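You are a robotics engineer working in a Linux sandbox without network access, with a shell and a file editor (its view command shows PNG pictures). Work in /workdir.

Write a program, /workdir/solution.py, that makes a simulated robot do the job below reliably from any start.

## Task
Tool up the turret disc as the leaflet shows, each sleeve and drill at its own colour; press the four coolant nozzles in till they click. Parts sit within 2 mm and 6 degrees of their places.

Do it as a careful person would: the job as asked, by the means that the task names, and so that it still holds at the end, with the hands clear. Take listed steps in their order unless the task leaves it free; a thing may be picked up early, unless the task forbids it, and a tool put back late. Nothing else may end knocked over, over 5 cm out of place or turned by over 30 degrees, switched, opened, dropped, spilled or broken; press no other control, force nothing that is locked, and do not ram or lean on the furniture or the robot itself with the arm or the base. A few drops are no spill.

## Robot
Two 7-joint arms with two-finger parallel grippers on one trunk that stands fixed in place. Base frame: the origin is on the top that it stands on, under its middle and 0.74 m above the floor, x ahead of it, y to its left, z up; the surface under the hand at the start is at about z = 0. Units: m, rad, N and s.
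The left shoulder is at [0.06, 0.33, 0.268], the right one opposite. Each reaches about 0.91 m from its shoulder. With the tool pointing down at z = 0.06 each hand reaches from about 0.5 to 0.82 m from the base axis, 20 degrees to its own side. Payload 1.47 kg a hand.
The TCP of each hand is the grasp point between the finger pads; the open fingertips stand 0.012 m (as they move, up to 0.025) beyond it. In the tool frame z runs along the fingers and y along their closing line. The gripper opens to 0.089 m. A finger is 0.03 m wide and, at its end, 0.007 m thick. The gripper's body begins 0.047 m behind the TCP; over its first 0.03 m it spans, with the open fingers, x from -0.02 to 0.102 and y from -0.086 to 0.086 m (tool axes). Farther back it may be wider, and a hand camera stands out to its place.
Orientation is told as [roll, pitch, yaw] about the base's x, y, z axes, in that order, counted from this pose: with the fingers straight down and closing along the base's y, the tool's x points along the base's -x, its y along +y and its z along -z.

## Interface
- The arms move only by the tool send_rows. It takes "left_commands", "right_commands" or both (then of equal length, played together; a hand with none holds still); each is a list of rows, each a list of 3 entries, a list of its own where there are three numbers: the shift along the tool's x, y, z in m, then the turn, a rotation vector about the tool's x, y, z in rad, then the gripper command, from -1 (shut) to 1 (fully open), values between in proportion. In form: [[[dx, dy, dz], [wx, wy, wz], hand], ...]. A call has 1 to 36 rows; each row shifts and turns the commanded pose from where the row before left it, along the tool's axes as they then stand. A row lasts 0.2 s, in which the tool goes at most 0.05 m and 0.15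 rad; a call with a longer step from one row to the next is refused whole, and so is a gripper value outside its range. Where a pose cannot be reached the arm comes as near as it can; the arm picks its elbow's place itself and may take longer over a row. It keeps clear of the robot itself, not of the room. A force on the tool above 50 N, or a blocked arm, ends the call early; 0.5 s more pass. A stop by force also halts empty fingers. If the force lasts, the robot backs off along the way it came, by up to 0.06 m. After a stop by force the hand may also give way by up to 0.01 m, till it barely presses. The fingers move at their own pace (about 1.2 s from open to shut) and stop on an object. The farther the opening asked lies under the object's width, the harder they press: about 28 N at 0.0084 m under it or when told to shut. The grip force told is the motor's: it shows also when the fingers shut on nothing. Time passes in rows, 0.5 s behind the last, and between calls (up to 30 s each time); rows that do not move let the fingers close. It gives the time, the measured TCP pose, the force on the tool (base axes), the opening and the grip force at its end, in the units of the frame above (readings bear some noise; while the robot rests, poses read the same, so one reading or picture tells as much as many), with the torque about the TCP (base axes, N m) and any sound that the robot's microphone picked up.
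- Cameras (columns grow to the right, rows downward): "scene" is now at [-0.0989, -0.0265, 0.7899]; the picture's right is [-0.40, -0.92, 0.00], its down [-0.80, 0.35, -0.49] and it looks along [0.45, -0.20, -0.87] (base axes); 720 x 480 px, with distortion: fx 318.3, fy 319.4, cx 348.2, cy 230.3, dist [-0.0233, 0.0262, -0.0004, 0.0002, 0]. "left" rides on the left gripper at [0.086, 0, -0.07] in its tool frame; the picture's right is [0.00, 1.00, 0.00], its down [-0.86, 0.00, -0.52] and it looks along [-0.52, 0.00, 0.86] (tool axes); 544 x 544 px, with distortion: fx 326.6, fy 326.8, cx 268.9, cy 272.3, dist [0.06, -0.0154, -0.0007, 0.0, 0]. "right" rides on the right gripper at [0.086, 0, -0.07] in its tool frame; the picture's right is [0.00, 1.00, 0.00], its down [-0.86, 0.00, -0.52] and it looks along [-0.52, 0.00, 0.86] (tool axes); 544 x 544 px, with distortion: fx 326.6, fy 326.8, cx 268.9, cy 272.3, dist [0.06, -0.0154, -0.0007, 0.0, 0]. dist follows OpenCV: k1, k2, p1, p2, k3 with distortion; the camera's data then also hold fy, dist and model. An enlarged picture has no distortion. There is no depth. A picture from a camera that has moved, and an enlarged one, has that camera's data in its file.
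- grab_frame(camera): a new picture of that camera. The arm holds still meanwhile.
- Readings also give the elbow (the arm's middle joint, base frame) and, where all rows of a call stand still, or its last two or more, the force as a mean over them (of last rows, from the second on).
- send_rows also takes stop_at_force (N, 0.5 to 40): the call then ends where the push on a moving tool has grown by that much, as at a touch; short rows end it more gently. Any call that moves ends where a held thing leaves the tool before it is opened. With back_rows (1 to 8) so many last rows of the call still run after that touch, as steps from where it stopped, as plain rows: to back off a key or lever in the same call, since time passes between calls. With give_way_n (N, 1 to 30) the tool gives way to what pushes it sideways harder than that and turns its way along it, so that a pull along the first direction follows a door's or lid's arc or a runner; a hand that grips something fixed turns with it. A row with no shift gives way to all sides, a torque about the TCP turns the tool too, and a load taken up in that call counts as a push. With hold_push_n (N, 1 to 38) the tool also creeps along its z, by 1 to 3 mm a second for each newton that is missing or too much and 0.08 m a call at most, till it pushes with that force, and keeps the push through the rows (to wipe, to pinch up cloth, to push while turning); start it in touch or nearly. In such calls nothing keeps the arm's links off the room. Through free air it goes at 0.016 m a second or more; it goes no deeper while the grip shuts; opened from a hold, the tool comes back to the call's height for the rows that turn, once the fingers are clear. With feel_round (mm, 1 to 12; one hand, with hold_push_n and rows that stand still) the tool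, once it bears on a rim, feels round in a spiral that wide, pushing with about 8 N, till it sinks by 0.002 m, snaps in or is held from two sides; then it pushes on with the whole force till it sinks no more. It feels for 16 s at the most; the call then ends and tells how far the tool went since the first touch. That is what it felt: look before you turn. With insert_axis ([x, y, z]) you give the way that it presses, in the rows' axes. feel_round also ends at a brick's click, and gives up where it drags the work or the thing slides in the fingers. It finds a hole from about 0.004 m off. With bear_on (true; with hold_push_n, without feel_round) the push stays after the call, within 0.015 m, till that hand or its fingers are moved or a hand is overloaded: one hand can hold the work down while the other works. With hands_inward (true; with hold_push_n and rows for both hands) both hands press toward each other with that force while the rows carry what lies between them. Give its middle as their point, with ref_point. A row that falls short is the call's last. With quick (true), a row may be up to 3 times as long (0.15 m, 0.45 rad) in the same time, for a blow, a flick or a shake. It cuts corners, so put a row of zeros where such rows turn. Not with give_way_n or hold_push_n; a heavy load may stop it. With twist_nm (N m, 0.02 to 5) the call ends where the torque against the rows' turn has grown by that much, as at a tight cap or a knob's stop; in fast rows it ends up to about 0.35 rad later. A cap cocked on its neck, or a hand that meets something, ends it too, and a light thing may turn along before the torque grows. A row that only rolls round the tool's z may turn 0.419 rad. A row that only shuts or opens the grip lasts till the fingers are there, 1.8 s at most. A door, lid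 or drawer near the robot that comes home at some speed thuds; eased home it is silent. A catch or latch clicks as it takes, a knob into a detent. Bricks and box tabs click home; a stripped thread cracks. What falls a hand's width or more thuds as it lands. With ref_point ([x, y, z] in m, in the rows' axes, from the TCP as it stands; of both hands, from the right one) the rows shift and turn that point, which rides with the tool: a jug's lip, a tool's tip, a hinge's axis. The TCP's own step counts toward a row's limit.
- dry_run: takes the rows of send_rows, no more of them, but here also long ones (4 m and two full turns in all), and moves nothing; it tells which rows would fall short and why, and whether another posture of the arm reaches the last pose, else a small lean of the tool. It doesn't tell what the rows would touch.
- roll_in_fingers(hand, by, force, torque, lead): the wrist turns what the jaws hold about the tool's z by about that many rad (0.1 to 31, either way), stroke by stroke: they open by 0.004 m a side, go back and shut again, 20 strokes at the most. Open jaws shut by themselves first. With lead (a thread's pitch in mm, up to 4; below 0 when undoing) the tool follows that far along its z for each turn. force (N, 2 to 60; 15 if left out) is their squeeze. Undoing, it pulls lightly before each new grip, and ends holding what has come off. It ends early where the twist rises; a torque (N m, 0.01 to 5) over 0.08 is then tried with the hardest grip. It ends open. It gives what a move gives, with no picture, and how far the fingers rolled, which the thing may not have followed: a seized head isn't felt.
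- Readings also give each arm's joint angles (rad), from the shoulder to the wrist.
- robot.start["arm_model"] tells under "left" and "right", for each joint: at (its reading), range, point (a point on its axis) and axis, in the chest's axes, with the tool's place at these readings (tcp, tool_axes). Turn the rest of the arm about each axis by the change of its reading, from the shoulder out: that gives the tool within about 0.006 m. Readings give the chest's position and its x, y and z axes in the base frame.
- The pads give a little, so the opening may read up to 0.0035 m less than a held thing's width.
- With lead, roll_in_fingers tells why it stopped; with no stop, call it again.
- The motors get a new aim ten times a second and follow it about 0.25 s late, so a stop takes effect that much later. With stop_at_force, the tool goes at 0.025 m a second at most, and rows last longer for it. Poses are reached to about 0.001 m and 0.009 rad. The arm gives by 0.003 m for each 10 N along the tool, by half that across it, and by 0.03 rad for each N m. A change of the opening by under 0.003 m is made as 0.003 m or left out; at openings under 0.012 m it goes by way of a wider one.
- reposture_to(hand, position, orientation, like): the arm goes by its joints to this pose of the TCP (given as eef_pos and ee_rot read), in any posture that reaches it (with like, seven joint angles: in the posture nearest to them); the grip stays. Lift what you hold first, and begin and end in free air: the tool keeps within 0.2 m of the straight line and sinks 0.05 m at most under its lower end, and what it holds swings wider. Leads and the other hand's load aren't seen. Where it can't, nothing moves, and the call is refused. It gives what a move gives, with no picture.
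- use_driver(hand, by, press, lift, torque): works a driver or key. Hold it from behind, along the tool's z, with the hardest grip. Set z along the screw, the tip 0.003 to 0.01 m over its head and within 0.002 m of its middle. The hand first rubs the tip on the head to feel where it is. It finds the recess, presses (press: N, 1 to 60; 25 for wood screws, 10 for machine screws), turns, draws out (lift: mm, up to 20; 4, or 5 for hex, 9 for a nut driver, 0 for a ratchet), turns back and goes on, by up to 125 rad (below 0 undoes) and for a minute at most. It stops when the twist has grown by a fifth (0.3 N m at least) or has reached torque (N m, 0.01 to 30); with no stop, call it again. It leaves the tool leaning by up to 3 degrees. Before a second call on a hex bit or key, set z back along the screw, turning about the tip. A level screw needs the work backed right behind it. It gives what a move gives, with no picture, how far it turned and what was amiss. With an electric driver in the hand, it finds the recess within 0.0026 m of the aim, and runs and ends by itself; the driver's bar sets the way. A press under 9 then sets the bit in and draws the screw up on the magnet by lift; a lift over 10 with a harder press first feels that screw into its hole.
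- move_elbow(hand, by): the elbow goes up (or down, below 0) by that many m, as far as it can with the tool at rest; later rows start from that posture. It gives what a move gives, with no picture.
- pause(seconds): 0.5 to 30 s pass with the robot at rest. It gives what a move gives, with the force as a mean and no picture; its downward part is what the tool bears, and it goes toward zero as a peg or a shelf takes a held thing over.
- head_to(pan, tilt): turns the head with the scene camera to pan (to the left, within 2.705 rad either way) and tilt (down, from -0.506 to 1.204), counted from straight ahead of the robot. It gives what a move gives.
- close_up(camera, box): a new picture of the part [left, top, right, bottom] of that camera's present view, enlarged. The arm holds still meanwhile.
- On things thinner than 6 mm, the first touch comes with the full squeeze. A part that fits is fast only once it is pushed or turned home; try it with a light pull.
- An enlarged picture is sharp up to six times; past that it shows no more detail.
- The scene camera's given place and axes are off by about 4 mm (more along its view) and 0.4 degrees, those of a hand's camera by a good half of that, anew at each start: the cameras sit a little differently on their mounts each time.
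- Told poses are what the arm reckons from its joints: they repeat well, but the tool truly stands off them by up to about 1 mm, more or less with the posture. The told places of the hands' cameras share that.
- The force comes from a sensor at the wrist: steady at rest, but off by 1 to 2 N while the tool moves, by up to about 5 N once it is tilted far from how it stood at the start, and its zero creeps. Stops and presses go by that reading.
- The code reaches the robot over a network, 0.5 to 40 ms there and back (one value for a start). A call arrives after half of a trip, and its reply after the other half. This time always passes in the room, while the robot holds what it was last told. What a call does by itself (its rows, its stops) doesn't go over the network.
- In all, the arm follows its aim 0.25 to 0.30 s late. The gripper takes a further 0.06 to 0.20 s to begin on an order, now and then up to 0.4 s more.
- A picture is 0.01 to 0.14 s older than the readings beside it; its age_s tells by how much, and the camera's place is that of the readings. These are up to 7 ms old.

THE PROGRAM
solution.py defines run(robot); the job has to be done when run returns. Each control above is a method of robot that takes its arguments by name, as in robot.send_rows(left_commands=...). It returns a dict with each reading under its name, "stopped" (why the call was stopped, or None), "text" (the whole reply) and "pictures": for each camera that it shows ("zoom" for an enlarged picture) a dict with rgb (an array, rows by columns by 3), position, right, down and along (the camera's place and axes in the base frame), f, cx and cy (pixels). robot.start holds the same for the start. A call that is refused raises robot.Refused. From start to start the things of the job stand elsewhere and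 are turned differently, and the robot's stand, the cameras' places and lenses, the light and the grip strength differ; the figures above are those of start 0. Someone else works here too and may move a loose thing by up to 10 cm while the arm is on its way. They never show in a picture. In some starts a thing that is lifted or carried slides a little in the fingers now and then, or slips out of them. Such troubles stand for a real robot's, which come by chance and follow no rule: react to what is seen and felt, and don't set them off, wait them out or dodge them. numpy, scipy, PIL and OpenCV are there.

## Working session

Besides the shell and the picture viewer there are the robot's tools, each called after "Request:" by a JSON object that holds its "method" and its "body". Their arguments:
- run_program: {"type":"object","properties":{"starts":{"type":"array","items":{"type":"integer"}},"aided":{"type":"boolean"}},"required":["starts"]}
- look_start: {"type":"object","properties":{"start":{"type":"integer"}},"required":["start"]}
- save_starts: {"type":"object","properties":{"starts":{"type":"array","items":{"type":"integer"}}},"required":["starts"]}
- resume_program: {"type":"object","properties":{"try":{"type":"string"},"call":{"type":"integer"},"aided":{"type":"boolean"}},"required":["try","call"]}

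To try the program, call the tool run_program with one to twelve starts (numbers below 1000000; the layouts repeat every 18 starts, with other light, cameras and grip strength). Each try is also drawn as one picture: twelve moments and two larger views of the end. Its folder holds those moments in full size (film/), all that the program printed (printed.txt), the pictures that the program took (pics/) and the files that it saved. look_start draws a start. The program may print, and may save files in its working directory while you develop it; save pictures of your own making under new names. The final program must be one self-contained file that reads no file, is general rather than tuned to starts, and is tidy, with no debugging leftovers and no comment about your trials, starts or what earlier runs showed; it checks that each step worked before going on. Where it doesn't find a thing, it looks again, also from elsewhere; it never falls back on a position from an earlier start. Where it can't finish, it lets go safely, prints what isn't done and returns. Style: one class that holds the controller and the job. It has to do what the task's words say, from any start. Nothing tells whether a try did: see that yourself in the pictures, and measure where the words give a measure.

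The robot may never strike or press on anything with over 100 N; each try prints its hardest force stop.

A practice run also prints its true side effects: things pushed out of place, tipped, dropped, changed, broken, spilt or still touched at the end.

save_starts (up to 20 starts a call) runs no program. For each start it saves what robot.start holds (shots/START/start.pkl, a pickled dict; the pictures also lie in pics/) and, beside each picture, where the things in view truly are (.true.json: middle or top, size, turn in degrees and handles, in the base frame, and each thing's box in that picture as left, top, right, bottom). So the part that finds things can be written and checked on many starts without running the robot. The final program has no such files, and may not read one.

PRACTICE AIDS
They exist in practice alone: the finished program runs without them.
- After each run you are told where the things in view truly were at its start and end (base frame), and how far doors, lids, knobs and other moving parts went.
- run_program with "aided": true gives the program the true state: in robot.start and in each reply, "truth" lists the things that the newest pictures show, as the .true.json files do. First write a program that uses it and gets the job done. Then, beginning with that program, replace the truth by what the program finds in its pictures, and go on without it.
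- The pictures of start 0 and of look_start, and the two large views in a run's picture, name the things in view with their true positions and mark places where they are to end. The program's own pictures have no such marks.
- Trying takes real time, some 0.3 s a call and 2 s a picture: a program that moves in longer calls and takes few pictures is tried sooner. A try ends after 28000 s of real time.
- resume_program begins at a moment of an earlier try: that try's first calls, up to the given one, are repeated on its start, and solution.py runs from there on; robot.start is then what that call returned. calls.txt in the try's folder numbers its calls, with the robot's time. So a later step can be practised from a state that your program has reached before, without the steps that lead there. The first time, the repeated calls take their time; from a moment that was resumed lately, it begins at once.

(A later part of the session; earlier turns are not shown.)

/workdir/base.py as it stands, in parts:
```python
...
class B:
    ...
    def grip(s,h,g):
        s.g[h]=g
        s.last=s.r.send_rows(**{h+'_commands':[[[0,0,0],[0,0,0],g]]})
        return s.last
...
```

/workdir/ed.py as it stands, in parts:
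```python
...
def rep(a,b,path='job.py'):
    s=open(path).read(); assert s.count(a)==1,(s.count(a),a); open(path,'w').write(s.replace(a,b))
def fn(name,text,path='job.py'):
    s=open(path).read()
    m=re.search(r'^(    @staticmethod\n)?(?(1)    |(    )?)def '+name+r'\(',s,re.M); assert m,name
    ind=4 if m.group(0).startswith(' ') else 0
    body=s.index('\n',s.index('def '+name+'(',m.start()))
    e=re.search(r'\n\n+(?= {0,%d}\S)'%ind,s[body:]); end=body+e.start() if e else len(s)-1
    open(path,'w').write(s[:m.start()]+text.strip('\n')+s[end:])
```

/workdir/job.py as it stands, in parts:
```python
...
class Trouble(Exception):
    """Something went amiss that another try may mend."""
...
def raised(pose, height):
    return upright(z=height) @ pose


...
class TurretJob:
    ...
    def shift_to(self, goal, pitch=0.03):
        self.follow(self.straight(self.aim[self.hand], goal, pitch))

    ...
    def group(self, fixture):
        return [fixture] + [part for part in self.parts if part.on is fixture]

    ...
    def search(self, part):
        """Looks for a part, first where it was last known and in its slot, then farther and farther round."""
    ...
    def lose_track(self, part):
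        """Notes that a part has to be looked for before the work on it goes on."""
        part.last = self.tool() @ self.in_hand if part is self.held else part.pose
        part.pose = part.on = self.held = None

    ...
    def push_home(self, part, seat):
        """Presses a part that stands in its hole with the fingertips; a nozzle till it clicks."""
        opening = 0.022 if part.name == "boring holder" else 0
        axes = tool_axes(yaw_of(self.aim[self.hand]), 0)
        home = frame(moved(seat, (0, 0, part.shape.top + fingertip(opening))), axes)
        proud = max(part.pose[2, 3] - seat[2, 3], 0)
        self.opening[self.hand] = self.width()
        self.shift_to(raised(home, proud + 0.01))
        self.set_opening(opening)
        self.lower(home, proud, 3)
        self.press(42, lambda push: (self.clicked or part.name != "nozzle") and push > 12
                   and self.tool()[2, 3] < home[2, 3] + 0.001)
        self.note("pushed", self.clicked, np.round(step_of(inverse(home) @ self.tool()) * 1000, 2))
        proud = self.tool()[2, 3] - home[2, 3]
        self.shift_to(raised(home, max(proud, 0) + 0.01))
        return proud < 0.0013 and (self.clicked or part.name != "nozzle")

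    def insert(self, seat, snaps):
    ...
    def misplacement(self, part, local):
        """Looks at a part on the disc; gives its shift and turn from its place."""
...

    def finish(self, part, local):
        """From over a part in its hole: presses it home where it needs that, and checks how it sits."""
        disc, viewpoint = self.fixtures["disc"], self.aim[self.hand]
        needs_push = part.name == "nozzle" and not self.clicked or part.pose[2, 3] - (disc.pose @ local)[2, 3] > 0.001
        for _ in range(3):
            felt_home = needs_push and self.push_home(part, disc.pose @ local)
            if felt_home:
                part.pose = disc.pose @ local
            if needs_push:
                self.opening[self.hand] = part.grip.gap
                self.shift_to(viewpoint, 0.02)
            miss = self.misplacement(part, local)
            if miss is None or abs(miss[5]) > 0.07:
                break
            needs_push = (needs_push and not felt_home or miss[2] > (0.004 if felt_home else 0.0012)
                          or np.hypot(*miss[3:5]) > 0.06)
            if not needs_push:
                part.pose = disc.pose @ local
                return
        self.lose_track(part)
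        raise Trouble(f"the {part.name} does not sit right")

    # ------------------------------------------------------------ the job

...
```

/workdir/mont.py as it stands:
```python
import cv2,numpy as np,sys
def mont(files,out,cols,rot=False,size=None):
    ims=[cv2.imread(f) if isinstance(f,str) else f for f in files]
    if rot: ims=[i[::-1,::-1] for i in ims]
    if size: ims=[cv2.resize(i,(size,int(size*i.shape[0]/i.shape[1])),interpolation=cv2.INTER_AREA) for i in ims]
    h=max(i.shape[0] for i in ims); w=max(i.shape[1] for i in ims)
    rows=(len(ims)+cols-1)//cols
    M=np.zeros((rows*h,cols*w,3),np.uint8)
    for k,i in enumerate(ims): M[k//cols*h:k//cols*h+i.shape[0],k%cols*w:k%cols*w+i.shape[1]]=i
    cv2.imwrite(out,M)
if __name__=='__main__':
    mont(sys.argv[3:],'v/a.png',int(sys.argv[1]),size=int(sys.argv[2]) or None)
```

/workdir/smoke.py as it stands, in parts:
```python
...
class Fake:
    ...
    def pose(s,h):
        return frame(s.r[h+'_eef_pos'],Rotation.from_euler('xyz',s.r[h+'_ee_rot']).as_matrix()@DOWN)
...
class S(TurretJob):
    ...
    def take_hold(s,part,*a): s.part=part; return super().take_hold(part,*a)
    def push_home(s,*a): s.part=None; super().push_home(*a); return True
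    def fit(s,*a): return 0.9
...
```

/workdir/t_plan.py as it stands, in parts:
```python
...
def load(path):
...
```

View /workdir/runs/030_start26/film.png

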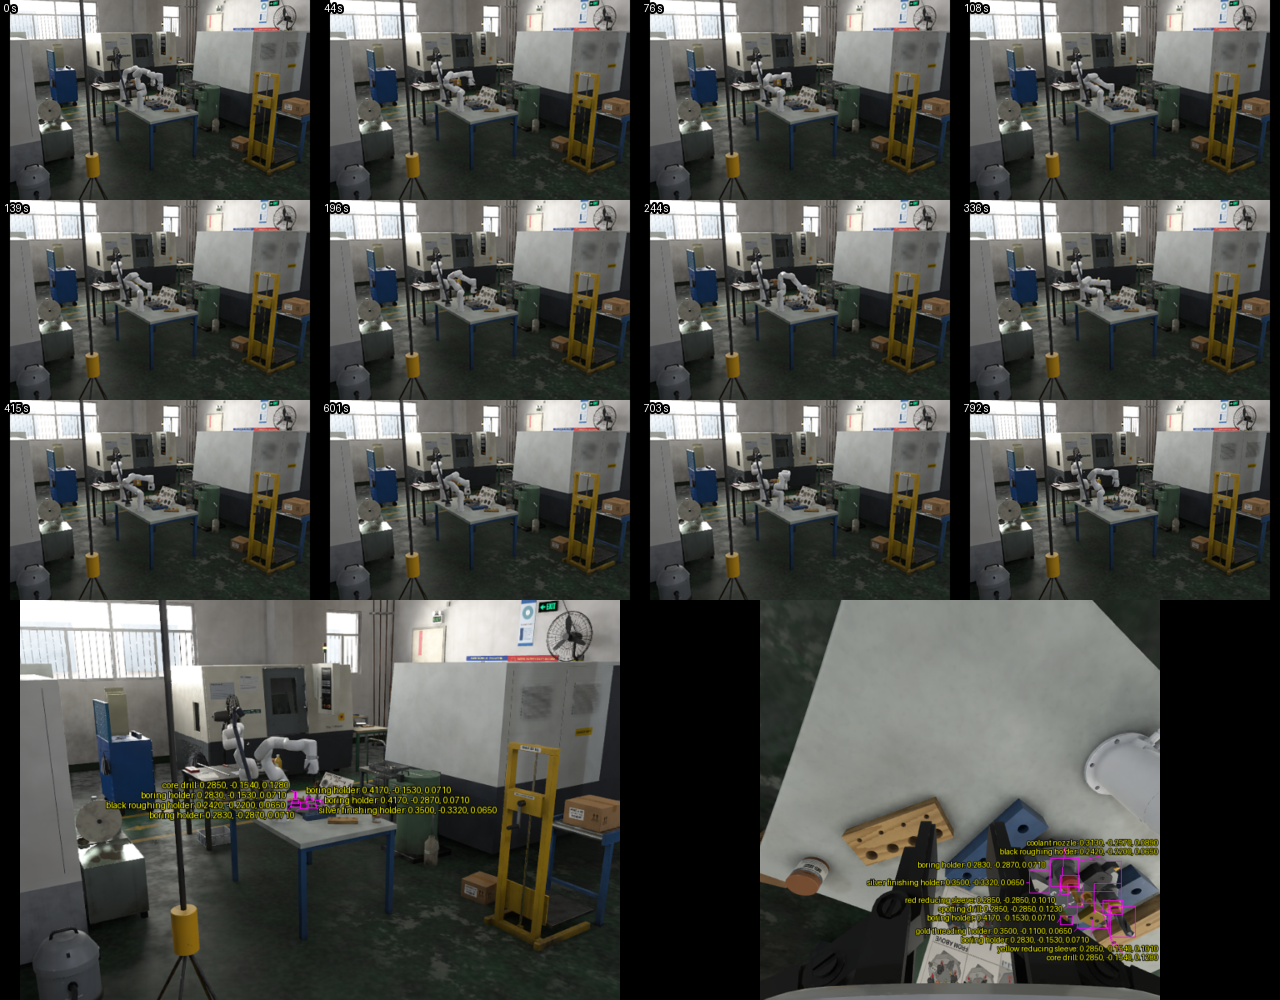

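```bash
cd /workdir; sed -n 221,276p runs/030_start26/log.txt | cut -c1-170; sed -n 36,60p runs/030_start26/log.txt | cut -c1-150
```

```text
[348s c268 v54] ===== boring holder right to disc [0.61 0.47 0.08 0.86 0.   0.  ] [ 0.2   0.23  0.11  3.72 -0.   -0.  ] 0 0.039 0.0
[353s c271 v55] fit gold carrier 530 0.81 [ 2.1   0.26 -0.01 -0.5  -3.58  3.07]
[353s c271 v55] fit boring holder 414 0.78 [-0.14  0.    0.   -0.01 -0.01  0.57]
[356s c273 v55] down None [ 0.4 -0.1 -0.8] [-0.05 -0.38 -0.29 -0.01 -3.99 -1.16]
[357s c274 v55] shut 0.0387 [-0.6 -0.2  0.1] [-0.06 -0.48 -0.29 -0.01 -3.99 -1.16]
[365s c278 v56] fit disc 541 0.7 [-0.31  0.48 -0.26  0.88  0.23  0.61]
[365s c279 v57] fit boring holder 338 0.83 [  0.9    0.49  -0.39   1.81 -12.95 -17.63]
[365s c279 v57] held 0.83 [ -0.6   0.4   0.4  -2.  -12.9  17.6]
[369s c281 v57] lower stopped in row 11 (r [ 0.6 -0.5 -5.3] [-0.28  0.33 -7.66 -0.07  1.03 -1.77]
[370s c282 v57] press [ 0.2  0.3 -0.6] [-1.5 -1.8  4.7] False
[371s c283 v57] press [-0.2 -0.3 -4.4] [2.4 0.3 0.3] False
[373s c285 v57] lower stopped in row 4 (ri [ 0.5 -0.6 -4.7] [ 0.01  0.24 -0.85 -1.07 -1.97 -1.77]
[374s c286 v57] press [ 0.1 -0.   0. ] [-0.1 -3.4  4.7] False
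[375s c287 v57] press [ 0.  -0.1 -0.3] [-0.6 -1.8  8.2] False
[376s c288 v57] proud 0.6
[378s c291 v58] fit disc 866 0.66 [ 0.33 -0.16 -0.89  0.06 -3.02 -6.12]
[378s c291 v58] fit boring holder 382 0.84 [-0.7   0.32  0.59 -0.92  5.5  -9.78]
[378s c291 v58] sits 0.84 [-0.7  0.3  1.2 -0.9  5.5 -9.8]
[383s c294 v58] lower stopped in row 5 (ri [ 0.5  0.1 -0.7] [-0.01  0.14 -2.46 -2.   -3.   -0.25]
[384s c295 v58] press [ 0.   0.1 -0.1] [1.5 0.3 3.3] False
[385s c296 v58] press [-0.1  0.1 -0.2] [-1.1 -0.5  8.2] False
[386s c297 v58] press [-0.4  0.4 -0.3] [-0.1  0.  11.3] False
[386s c298 v58] press [-0.4  0.4 -0.3] [-2.2  0.7 18.3] False
[387s c299 v58] press [-0.7  0.8 -0.5] [-2.6 -1.2 22.3] False
[388s c300 v58] press [-0.7  0.7 -0.5] [-3.3  0.5 26.5] False
[390s c301 v58] press [-1.8  1.6 -0.9] [-3.3  3.4 28.4] False
[391s c302 v58] press [-1.5  1.4 -0.5] [-3.4  3.5 35.6] False
[392s c303 v58] press [-1.4  1.4 -0.5] [-4.7  2.6 38.6] False
[393s c304 v58] press [-1.6  1.6 -0.5] [-4.   3.  41.8] False
[395s c305 v58] pushed False [-0.76 -2.24 -2.26  0.    2.   -0.25]
[397s c308 v59] fit disc 861 0.72 [-0.15  0.04  0.41  1.21 -0.19 -3.93]
[397s c308 v59] fit boring holder 382 0.87 [-0.56  0.27 -0.33 -0.61  5.99 -4.98]
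[397s c308 v59] sits 0.87 [-0.6  0.3  0.9 -0.6  6.  -5. ]
[401s c311 v59] lower stopped in row 5 (ri [ 0.5  0.1 -0.5] [ 0.2   0.17 -1.65 -2.    2.   -1.82]
[402s c312 v59] press [-0.2  0.3  0. ] [-0.4 -1.4  3.5] False
[403s c313 v59] press [-0.2  0.2 -0.1] [-1.1 -1.   7.5] False
[404s c314 v59] press [-0.2  0.2 -0.1] [-0.2  0.1 10.8] False
[405s c315 v59] press [-0.3  0.2 -0.1] [-2.2  1.2 17.3] False
[406s c316 v59] press [-1.   0.3 -0.1] [-2.1  2.1 20.4] False
[408s c317 v59] press [-1.4  0.8 -0.2] [-4.1  0.5 27.1] False
[409s c318 v59] press [-1.4  0.3  0.4] [-0.5 -0.8  0.9] False
[410s c319 v59] pushed False [-0.53 -1.09 -1.95  2.01 12.   -1.84]
[412s c322 v60] fit disc 860 0.62 [-0.22  0.1   0.55  2.12  8.29 -2.32]
[412s c322 v60] fit boring holder 382 0.85 [  0.32   0.06  -0.99  -1.81   7.52 -12.21]
[412s c322 v60] sits 0.85 [  0.3   0.1  -0.1  -1.8   7.5 -12.2]
[412s c322 v60] TROUBLE the boring holder does not sit right
[417s c326 v61] respot orange carrier [-0.014 -0.004  0.001  0.    -0.     0.   ]
[417s c327 v62] fit orange carrier 1190 0.87 [-1.22 -1.55 -1.45  3.54  4.01  2.3 ]
[417s c328 v63] fit orange carrier 1190 0.88 [12.83  2.4  -2.03  3.63  3.06  2.85]
[430s c334 v65] spotted boring holder [ 0.285 -0.284  0.11 ] 0.14 0.56 [ 0.286 -0.282  0.068 -0.004  0.011 -2.364]
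[470s c340 v67] confirmed 0.21 0.64 [ 0.285 -0.283  0.069 -0.009  0.006 -2.372] 1.0
[470s c341 v67] ===== boring holder right to disc [ 0.21  0.23  0.11  4.23 -0.   -0.01] [ 0.2   0.23  0.11  4.24 -0.   -0.  ] 0 0.039 0.0
[484s c344 v68] fit disc 917 0.54 [ 0.83  1.12  0.27 -0.06  0.79  0.05]
[484s c344 v68] fit boring holder 401 0.8 [ -0.28  -1.18  -0.13  -3.62   3.25 -12.54]
[484s c344 v68] sits 0.8 [ -0.3  -1.2  -0.1  -3.6   3.3 -12.5]
[484s c345 v68] ===== boring holder right to disc [ 0.83  0.38  0.08  4.31 -0.    0.  ] [ 0.66  0.29  0.11  5.36  0.   -0.  ] 0 0.039 0.0
[82s c49 v15] ===== nozzle right to disc [-0.71  0.4   0.05  4.83  0.   -0.  ] [ 0.29  0.26  0.1   4.68  0.   -0.  ] 0 0.015 0.0
[86s c52 v16] fit rack 554 0.77 [ 1.34  1.28  0.6   2.75  1.8  -3.37]
[86s c52 v16] fit nozzle 164 0.89 [ 0.09 -0.07  0.    0.   -0.   -0.  ]
[89s c54 v16] down None [ 0.4 -0.2  0. ] [ 0.18 -0.46  0.48  3.   -2.    1.45]
[90s c55 v16] shut 0.0147 [0.3 0.2 0.1] [-0.76 -0.42  0.58  3.   -2.    1.45]
[96s c59 v17] fit disc 472 0.85 [ 0.84  0.41  0.03  4.82  1.73 -0.63]
[96s c60 v18] fit nozzle 112 0.76 [ 0.58  0.5  -0.23  0.5  -4.17 -0.  ]
[96s c60 v18] held 0.76 [-0.5  0.5  0.2 -0.5 -4.2  0. ]
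[99s c62 v18] lower stopped in row 5 (ri [-0.1 -0.7  0.3] [-0.49 -0.18 -6.93  4.5  -2.14  4.43]
[100s c63 v18] press [ 0.  -0.1 -0.5] [-1.8 -0.6  4.4] False
[101s c64 v18] press [-0.   0.  -1.1] [-0.1 -0.7  6. ] False
[102s c65 v18] press [-0.   0.1 -1.5] [-2.5 -1.  11.7] False
[103s c66 v18] press [-0.  -0.  -2.2] [-1.3 -2.  14.4] False
[104s c67 v18] press [-0.  -0.2 -2.9] [-1.   0.4 16. ] False
[105s c68 v18] press [-0.2  0.1 -3.7] [-0.1 -1.3 18.9] False
[106s c69 v18] press [-0.2  0.2 -3.9] [-1.3  0.4 17.1] False
[106s c70 v18] press [-0.2  0.  -4.8] [-1.9  0.5 16.8] False
[108s c71 v18] press [-0.4  0.1 -5.2] [ 1.1 -0.9 15.5] False
[108s c72 v18] press [-0.1  0.1 -6.7] [ 1.4 -1.5 16.2] True
[110s c73 v18] proud 0.1
[112s c76 v19] fit disc 566 0.65 [-0.06 -0.4   0.07  2.02  3.09 -1.66]
[112s c76 v19] fit nozzle 164 0.91 [ -0.15   0.04   1.06  -6.96 -10.78  -0.  ]
[112s c76 v19] sits 0.91 [ -0.1   0.    1.2  -7.  -10.8  -0. ]
[112s c77 v19] ===== nozzle right to disc [-0.7   0.45  0.05  4.81  0.    0.  ] [ 0.53  0.29  0.1   4.96 -0.   -0.  ] 0 0.015 0.0
[117s c80 v20] fit rack 577 0.82 [-0.65 -0.51  0.01  0.71  4.25  0.45]
```

```bash
cd /workdir; grep -E "^(31[1-9]) " runs/030_start26/replies.txt | cut -c1-420; python3 - <<'EOF'
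import glob,re,collections,numpy as np
S=collections.defaultdict(list); V=collections.defaultdict(list)
for f in sorted(glob.glob('runs/02[6-9]*/log.txt')+glob.glob('runs/03*/log.txt')):
    name=None; last=None; first=True
    for l in open(f):
        m=re.search(r'===== (.*?) (left|right) to',l)
        if m: name=m.group(1); first=True
        if name is None: continue
        k=name if 'drill' in name else name.split()[-1] if 'boring' not in name else 'boring'
        if ' pushed ' in l:
            v=np.array(l.split('[')[-1].strip().rstrip(']').split(),float); S[k].append(v[2])
        if ' sits ' in l and first:
            v=np.array(l.split('[')[-1].strip().rstrip(']').split(),float); V[k].append(v[2]); first=False
for k in S: print(k,np.round(S[k],1).tolist())
for k in V: print(k,len(V[k]),np.round(np.percentile(V[k],[0,10,50,90,100]),1))
EOF
```

```text
311 send_rows right {'right_commands': 6, 'stop_at_force': 3} 401.1 [0.2855, -0.2839, 0.1312] [0.002, 0.002, -2.374] F [0.5, 0.1, -0.5] w 0.022 0.0 j [-0.209, -0.857, 0.459, 2.958, 0.403, 1.021, -0.883] stopped in row 5 (right hand): the force on the tool changed by as much as was asked; the commanded pose now lies on the row's line, as far along as the tool got ["stopped in row 5 (right hand): the force on the tool 
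312 send_rows right {'right_commands': 2} 402.1 [0.2853, -0.2836, 0.1312] [0.003, 0.004, -2.374] F [0.1, -1.3, 3.0] w 0.022 0.0 j [-0.206, -0.86, 0.459, 2.962, 0.405, 1.019, -0.881] None []
313 send_rows right {'right_commands': 2} 403.0 [0.2853, -0.2837, 0.1311] [0.002, 0.005, -2.374] F [-0.6, -0.9, 7.0] w 0.0224 0.3 j [-0.206, -0.86, 0.456, 2.962, 0.405, 1.019, -0.883] None []
314 send_rows right {'right_commands': 2} 403.9 [0.2853, -0.2837, 0.1311] [0.001, 0.007, -2.374] F [0.3, 0.2, 10.3] w 0.0224 1.3 j [-0.204, -0.862, 0.456, 2.964, 0.405, 1.018, -0.885] None []
315 send_rows right {'right_commands': 2} 404.9 [0.2852, -0.2837, 0.1311] [0.003, 0.009, -2.374] F [-1.7, 1.3, 16.8] w 0.0224 1.0 j [-0.204, -0.862, 0.454, 2.965, 0.407, 1.018, -0.885] None []
316 send_rows right {'right_commands': 2} 406.3 [0.2845, -0.2836, 0.1311] [0.002, 0.01, -2.372] F [-1.6, 2.2, 19.9] w 0.0229 1.6 j [-0.202, -0.864, 0.45, 2.965, 0.407, 1.018, -0.887] None []
317 send_rows right {'right_commands': 2} 407.9 [0.2841, -0.2831, 0.131] [0.003, 0.009, -2.37] F [-3.6, 0.6, 26.6] w 0.0229 4.7 j [-0.197, -0.867, 0.454, 2.967, 0.407, 1.018, -0.881] None []
318 send_rows right {'right_commands': 2} 409.2 [0.2841, -0.2836, 0.1316] [-0.002, 0.01, -2.375] F [0.0, -0.7, 0.4] w 0.0176 0.3 j [-0.197, -0.866, 0.443, 2.967, 0.403, 1.021, -0.883] stopped in row 2 (right hand): the held thing left the tool; the commanded pose is now the measured one ['stopped in row 2 (right hand): the held thing left the tool; the commanded pose is now the measured one']
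319 send_rows right {'right_commands': 2} 410.2 [0.2841, -0.2835, 0.1315] [-0.002, 0.012, -2.374] F [0.3, -0.2, -1.0] w 0.0216 0.0 j [-0.197, -0.866, 0.443, 2.967, 0.403, 1.019, -0.883] None []
nozzle [-0.7, -1.0, -0.5, -0.0, -0.7, 0.2, 0.1, -1.2, 0.5]
sleeve [-0.6, -0.5, 0.3, -0.8]
red drill [-1.0, -0.0]
green drill [-1.3, -0.7, -1.7, -1.2, 0.1, -1.0, -0.6, 0.6, -0.7, 0.4]
yellow drill [-0.4, -0.4, -0.9]
boring [-2.3, -2.0]
nozzle 39 [0.1 0.3 0.7 1.3 2.9]
stopper 12 [-0.1  0.   0.1  0.3  0.5]
holder 27 [-1.9 -1.6 -0.6 -0.2  0.2]
boring 40 [-1.4 -0.7 -0.1  0.6  1.2]
sleeve 39 [-0.8 -0.2  0.3  0.9  1. ]
red drill 9 [0.3 0.4 0.7 1.1 1.3]
yellow drill 9 [0.1 0.3 0.9 1.5 1.5]
blue drill 11 [-1.6 -1.4 -1.  -0.6 -0.5]
green drill 9 [0.1 1.4 2.  2.6 2.8]
```

```bash
cd /workdir; cat > t_z.py <<'EOF'
import glob,pickle,sys,numpy as np
from job import *
np.set_printoptions(suppress=True,linewidth=220,precision=1)
for d in sys.argv[1:]:
    S=[pickle.load(open(f,'rb')) for f in sorted(glob.glob(d+'/states/*.pkl'))]
    print(d)
    print('  disc z',np.array([s['fixtures']['disc'].pose[2,3] for s in S[1:]])*1000)
    print('  disc x',np.array([s['fixtures']['disc'].pose[0,3]-.35 for s in S[1:]])*1000)
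    print('  disc y',np.array([s['fixtures']['disc'].pose[1,3]+.22 for s in S[1:]])*1000)
    print('  others',{k:round(f.pose[2,3]*1000,1) for k,f in S[-1]['fixtures'].items()})
EOF
python3 t_z.py runs/030* runs/028*
```

```text
runs/030_start22
  disc z [ 0.2  0.2  0.4  0.6  0.2 -0.3  0.4  0.  -0.6  0.4 -0.1  0.   0.1  0.3 -0.   0.1 -0.7 -0.2  0. ]
  disc x [ 0.4  0.3  0.4  0.3  0.   0.1  0.6  0.2  0.5  0.1  0.3 -0.   0.4  0.3  0.8  0.7  0.2  0.   0.4]
  disc y [ 0.4  0.3  0.7  0.4 -0.   0.1  0.4  0.4 -0.3  0.2  0.3  0.1 -0.2  0.2  0.3  0.3  0.5  0.   0.2]
  others {'disc': np.float64(0.0), 'rack': np.float64(-0.1), 'block': np.float64(-0.8), 'gold carrier': np.float64(-0.5), 'orange carrier': np.float64(0.3), 'leaflet': np.float64(0.0)}
runs/030_start24
  disc z [ 1.3  0.8  0.7  0.7  0.6  0.5  0.4  0.6  2.   1.  -0.2 -0.1  0.7  0.3 -0.   0.3  1.3  0.8  0.3]
  disc x [ 0.  -0.6 -0.3 -0.6 -0.3 -0.6 -0.1 -0.1  0.3 -0.3 -0.1 -0.6 -0.4 -0.6 -0.2 -0.5 -0.6 -0.6 -1. ]
  disc y [-0.3 -0.4 -0.1 -0.3  0.3 -0.2 -0.4 -0.7 -0.4 -0.6 -0.2  0.4 -0.6 -0.2  0.4  0.3 -0.1 -0.5  0.1]
  others {'disc': np.float64(0.3), 'rack': np.float64(-0.1), 'block': np.float64(-0.3), 'gold carrier': np.float64(-0.1), 'orange carrier': np.float64(0.3), 'leaflet': np.float64(0.0)}
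runs/030_start26
  disc z [-0.3 -0.4 -0.5 -0.5  0.2 -0.7 -0.8 -0.7 -0.6 -0.8 -0.2 -0.2 -1.4 -0.  -1.3 -0.1 -1.1 -0.7 -0.3]
  disc x [ 1.1  1.3  1.1  0.6  0.5  0.3  1.7  0.2  1.  -0.8  0.4 -0.5  0.5 -0.4  0.5 -0.2 -2.3 -1.3  0. ]
  disc y [ 1.1  1.2  0.8  0.8  1.   0.7  1.4  1.  -0.4  1.2  1.7  1.7  0.9  1.2  1.1  0.8  1.2  1.6  2.3]
  others {'disc': np.float64(-0.3), 'rack': np.float64(-0.5), 'block': np.float64(-1.3), 'gold carrier': np.float64(-0.4), 'orange carrier': np.float64(-0.3), 'leaflet': np.float64(0.0)}
runs/030_start29
  disc z [ 0.8  0.6  0.9  0.6  0.7  0.4  0.4  0.3  0.4  0.7  0.3  0.4  0.1  0.1  0.5  0.6 -0.1 -0.2  0.3]
  disc x [-0.3 -0.5 -0.4 -0.4 -0.4 -0.3 -0.7 -0.4 -0.6 -0.2 -0.4 -0.5 -0.4 -0.4 -0.7 -0.4 -0.6 -0.7 -0.9]
  disc y [ 0.  -0.2  0.1 -0.1 -0.1 -0.2  0.4  0.2  0.   0.2  0.2 -0.4  0.2 -0.4 -0.3 -0.1  0.4 -0.2  0.2]
  others {'disc': np.float64(0.3), 'rack': np.float64(0.4), 'block': np.float64(-0.4), 'gold carrier': np.float64(0.1), 'orange carrier': np.float64(0.5), 'leaflet': np.float64(0.0)}
runs/028_start1
  disc z [ 0.5  0.2  0.3  0.4  0.4 -0.2  0.2  0.3  0.4  0.4  0.2  0.1 -0.1 -0.4 -0.5 -0.2  0.7 -0.7 -0.8]
  disc x [-17.7 -17.6 -17.7 -17.6 -17.8 -17.3 -17.6 -17.5 -17.6 -17.7 -17.6 -17.6 -17.5 -17.4 -17.8 -17.7 -17.6 -17.8 -17.9]
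  disc y [99.9 99.6 99.8 99.8 99.8 99.6 99.8 99.8 99.8 99.3 99.6 99.2 99.6 99.9 99.6 99.6 99.9 99.8 99.9]
  others {'disc': np.float64(-0.8), 'rack': np.float64(-0.5), 'block': np.float64(-1.2), 'gold carrier': np.float64(-0.1), 'orange carrier': np.float64(-0.0), 'leaflet': np.float64(0.0)}
runs/028_start10
  disc z [ 0.4  0.5  0.5  0.7  0.3  0.1  0.3  0.2 -0.4  0.7 -0.1  1.  -0.5 -0.1 -0.3  1.1  0.3  0.2 -0.1]
  disc x [ 0.2 -0.   0.3  0.1  0.2  0.3  0.2  0.3 -0.1  0.4  0.   0.3  0.1  0.4 -0.1  0.5  0.1  0.3 -0.1]
  disc y [-0.   0.  -0.1 -0.1 -0.2 -0.1  0.3 -0.1 -0.2 -0.2 -0.1 -0.4 -0.3 -0.2 -0.3 -0.  -0.1 -0.2  0. ]
  others {'disc': np.float64(-0.1), 'rack': np.float64(-0.3), 'block': np.float64(-0.4), 'gold carrier': np.float64(-0.1), 'orange carrier': np.float64(0.1), 'leaflet': np.float64(0.0)}
runs/028_start3
  disc z [ 0.4  0.2  0.  -0.2 -0.2 -0.2 -0.1 -0.9 -0.4 -0.2 -0.5 -0.1  0.4 -0.   0.1  0.   0.5 -1.  -0.8]
  disc x [0.8 0.9 1.  0.6 0.8 0.7 0.9 1.4 1.  0.7 0.6 0.9 0.8 0.4 0.7 0.5 0.6 0.4 0.6]
  disc y [ 0.2  0.3 -0.1  0.3  0.   0.1  0.5  0.8 -0.4  0.1 -0.  -0.1  0.2  0.3 -0.4 -0.   0.3  0.2 -0.2]
  others {'disc': np.float64(-0.8), 'rack': np.float64(-1.0), 'block': np.float64(-1.8), 'gold carrier': np.float64(-0.5), 'orange carrier': np.float64(0.2), 'leaflet': np.float64(0.0)}
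```

```bash
cd /workdir; python3 - <<'EOF'
from ed import *
rep('''        """Presses a part that stands in its hole with the fingertips; a nozzle till it clicks."""''',
    '''        """Presses a part in its hole with the fingertips, a nozzle till it clicks; gives how proud it stands."""''')
rep('''        return proud < 0.0013 and (self.clicked or part.name != "nozzle")
''','''        return proud
''')
fn('finish','''    def finish(self, part, local):
        """From over a part in its hole: presses it home where it needs that, and checks by touch and by sight."""
        disc, viewpoint, snaps = self.fixtures["disc"], self.aim[self.hand], part.name == "nozzle"
        needs_push = snaps or part.pose[2, 3] - (disc.pose @ local)[2, 3] > 0.001
        for _ in range(3):
            heights = []
            if needs_push:
                heights.append(self.push_home(part, disc.pose @ local))
                part.pose = raised(disc.pose @ local, heights[0])
                self.opening[self.hand] = part.grip.gap
                self.shift_to(viewpoint, 0.02)
            miss = self.misplacement(part, local)
            if miss is None or abs(miss[5]) > 0.07:
                break
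            heights.append(miss[2])
            needs_push = (min(heights) > 0.0012 or max(heights) > 0.004 or np.hypot(*miss[3:5]) > 0.06
                          or snaps and not self.clicked)
            if not needs_push:
                part.pose = disc.pose @ local
                return
        self.lose_track(part)
        raise Trouble(f"the {part.name} does not sit right")
''')
EOF
sed -i 's/def push_home(s,\*a): s.part=None; super().push_home(\*a); return True/def push_home(s,*a): s.part=None; super().push_home(*a); return 0.0/' smoke.py
grep -h calibrated runs/02[6-9]*/log.txt runs/03*/log.txt | cut -c1-150; cat ed.py
```

```text
[110s c56 v19] calibrated 8 [ 2.   -0.04 -2.86 -2.11 -0.15  3.75 -0.83  2.31  0.05 -0.54 -0.02 -3.48] 0.237
[619s c456 v97] calibrated 8 [ 2.79 -0.52  0.36  1.66 -0.02 -0.93 -0.49  2.97  0.03  1.31 -0.98  0.43] 0.244
[74s c43 v13] calibrated 8 [ 4.67 -0.22 -0.83 -1.52  2.71 -3.04  0.44 -5.46 -0.24  0.09  0.16  4.08] 0.191
[74s c43 v13] calibrated 8 [ 1.37  1.42 -1.96 -2.67  4.11 -2.38 -1.21 -2.89  0.43  0.65  0.14  4.75] 0.237
[72s c42 v13] calibrated 8 [ 2.64  1.28  3.3  -2.22 -2.96 -5.42 -3.69 -1.35  0.47 -0.3   0.86  2.58] 0.231
[74s c43 v13] calibrated 8 [ 0.99 -1.36 -0.2  -3.31  1.01 -5.17  0.49 -1.21 -0.13 -0.19  0.12  4.76] 0.212
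[73s c42 v13] calibrated 8 [ 0.9  -1.26  3.39  3.84  0.87  2.69  0.62 -1.64  0.09 -1.06  0.21 -1.53] 0.37
[357s c268 v53] calibrated 7 [ 0.7   2.14  0.84  2.27  1.5  -1.23 -1.69 -1.36  0.07 -0.19  0.57  2.77] 0.197
[73s c42 v13] calibrated 8 [ 0.84 -3.68  2.32 -2.59 -2.46  3.94  1.9  -0.46  0.37  0.93 -0.5  -5.49] 0.298
[73s c43 v13] calibrated 8 [ 2.25  0.23 -3.75 -3.01 -1.73  2.    1.27 -2.25 -0.25 -0.71 -0.92 -1.95] 0.404
[115s c58 v19] calibrated 8 [ 0.93 -1.17  3.74  4.87  0.1   6.12  0.45 -1.78 -0.35 -1.24  0.3  -5.22] 0.381
[73s c43 v13] calibrated 8 [ 2.01  0.45 -3.64 -2.37 -0.59  3.27  0.63 -2.06 -0.36 -0.73 -0.64 -3.33] 0.413
[112s c56 v19] calibrated 8 [ 1.62  0.1  -3.03 -1.66  1.71  1.77 -0.53  2.33 -0.05 -0.73  0.07 -1.44] 0.218
[664s c543 v105] calibrated 8 [ 3.08 -0.68  0.6   1.67 -1.65  1.62 -0.78  2.86 -0.29  1.   -0.32 -1.47] 0.283
[74s c43 v13] calibrated 8 [ 4.91  0.07 -1.27 -1.56  1.28 -1.04  0.17 -5.67  0.42 -0.43 -0.08  2.52] 0.224
[113s c58 v19] calibrated 8 [ 0.66 -0.75  3.27  5.77  2.05  2.29  0.4  -1.59  0.17 -0.89  0.11 -1.6 ] 0.348
[73s c42 v13] calibrated 8 [ 1.01  1.41 -1.04 -5.52 -6.02 -0.16 -2.06  0.99 -0.33 -0.33  0.02 -2.78] 0.256
[74s c42 v13] calibrated 8 [ 3.35 -1.23  2.09 -0.84  1.18  0.62 -0.85 -3.63  0.7  -0.3  -0.04 -0.25] 0.213
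[1774s c538 v149] calibrated 7 [-0.05 -0.37  2.32 -2.12  1.32 -0.33 -1.4  -0.22 -0.25  0.06  0.29  0.32] 0.25
[76s c42 v13] calibrated 8 [ 0.66 -3.43  2.44 -1.34 -1.03  0.45  2.16 -0.24  0.16  0.98 -0.93 -0.1 ] 0.444
[72s c41 v13] calibrated 8 [ 1.35  0.78  2.78 -2.93  2.72  3.16 -2.81 -2.48 -0.07  0.02 -0.43 -2.52] 0.166
[72s c41 v13] calibrated 8 [ 4.51  0.02 -1.42 -0.74  1.53 -2.93  1.02 -5.17  0.03 -0.1   0.25  3.89] 0.241
[80s c45 v14] calibrated 8 [ 0.84 -2.99 -1.61 -0.88 -2.22  7.53  3.61 -1.57  0.55  0.63 -1.92 -5.61] 0.431
[72s c42 v13] calibrated 8 [-0.44  0.92  1.04 -2.61  1.29 -1.82 -3.98  0.45 -0.43 -2.09  1.62  2.31] 0.724
[73s c42 v13] calibrated 8 [ 0.49 -0.01  3.02 -0.1   2.16 -2.55 -1.67 -0.77  0.59  0.46 -0.19  3.39] 0.258
"""helper: rep(old,new) edits job.py with exact unique match; fn(name,text) replaces a whole method"""
import re
def rep(a,b,path='job.py'):
    s=open(path).read(); assert s.count(a)==1,(s.count(a),a); open(path,'w').write(s.replace(a,b))
def fn(name,text,path='job.py'):
    s=open(path).read()
    m=re.search(r'^(    @staticmethod\n)?(?(1)    |(    )?)def '+name+r'\(',s,re.M); assert m,name
    ind=4 if m.group(0).startswith(' ') else 0
    body=s.index('\n',s.index('def '+name+'(',m.start()))
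    e=re.search(r'\n\n+(?= {0,%d}\S)'%ind,s[body:]); end=body+e.start() if e else len(s)-1
    open(path,'w').write(s[:m.start()]+text.strip('\n')+s[end:])
```

View /workdir/runs/029_start9/search_130.jpg

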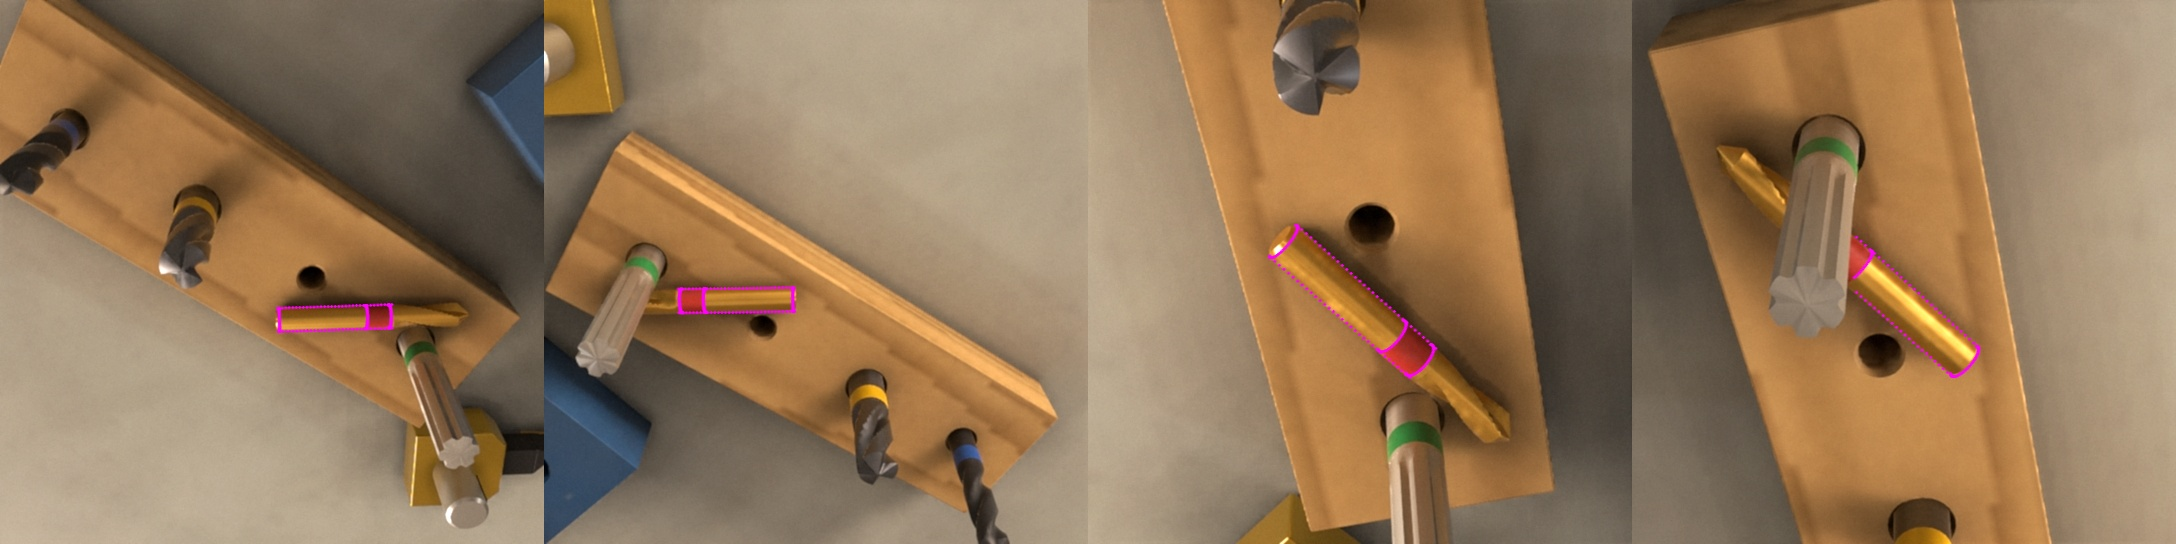

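```bash
cd /workdir; ls v pics | head -60; ls runs | head -30; ls runs/001*/pics runs/002*/pics | head -40
```

```text
pics:

v:
a.png
b.png
f1.txt
f2.txt
left.png
right.png
scene0.png
scene1.png
scene2.png
002_start0
003_start0
004_start0
005_start0
006_start1
006_start2
007_start0
008_start0
009_start0
010_start0
011_start0
012_start0
013_start0
014_start0
015_start0
016_start0
017_start0
018_start0
019_start0
020_start0
020_start2
020_start4
020_start5
021_start1
021_start10
021_start11
021_start12
021_start13
021_start2
021_start3
runs/002_start0/pics:
000_left.json
000_left.png
000_right.json
000_right.png
000_scene.json
000_scene.png
002_zoom.json
002_zoom.png
003_zoom.json
003_zoom.png
006_left.json
006_left.png
007_zoom.json
007_zoom.pngls: cannot access 'runs/001*/pics': No such file or directory
```

```bash
cd /workdir; ls runs/00[2-4]_start0/pics/*.png | grep -v 000_ | head -30; python3 mont.py 6 300 $(ls runs/00[2-3]_start0/pics/*.png | grep -v 000_ | head -18)
```

```text
runs/002_start0/pics/002_zoom.png
runs/002_start0/pics/003_zoom.png
runs/002_start0/pics/006_left.png
runs/002_start0/pics/007_zoom.png
runs/003_start0/pics/004_left.png
runs/003_start0/pics/006_left.png
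runs/003_start0/pics/008_left.png
runs/004_start0/pics/003_left.png
runs/004_start0/pics/004_zoom.png
runs/004_start0/pics/005_zoom.png
runs/004_start0/pics/006_zoom.png
runs/004_start0/pics/007_zoom.png
runs/004_start0/pics/008_zoom.png
runs/004_start0/pics/010_left.png
runs/004_start0/pics/011_zoom.png
runs/004_start0/pics/012_zoom.png
runs/004_start0/pics/016_left.png
runs/004_start0/pics/018_left.png
runs/004_start0/pics/020_left.png
runs/004_start0/pics/025_right.png
runs/004_start0/pics/028_right.png
```

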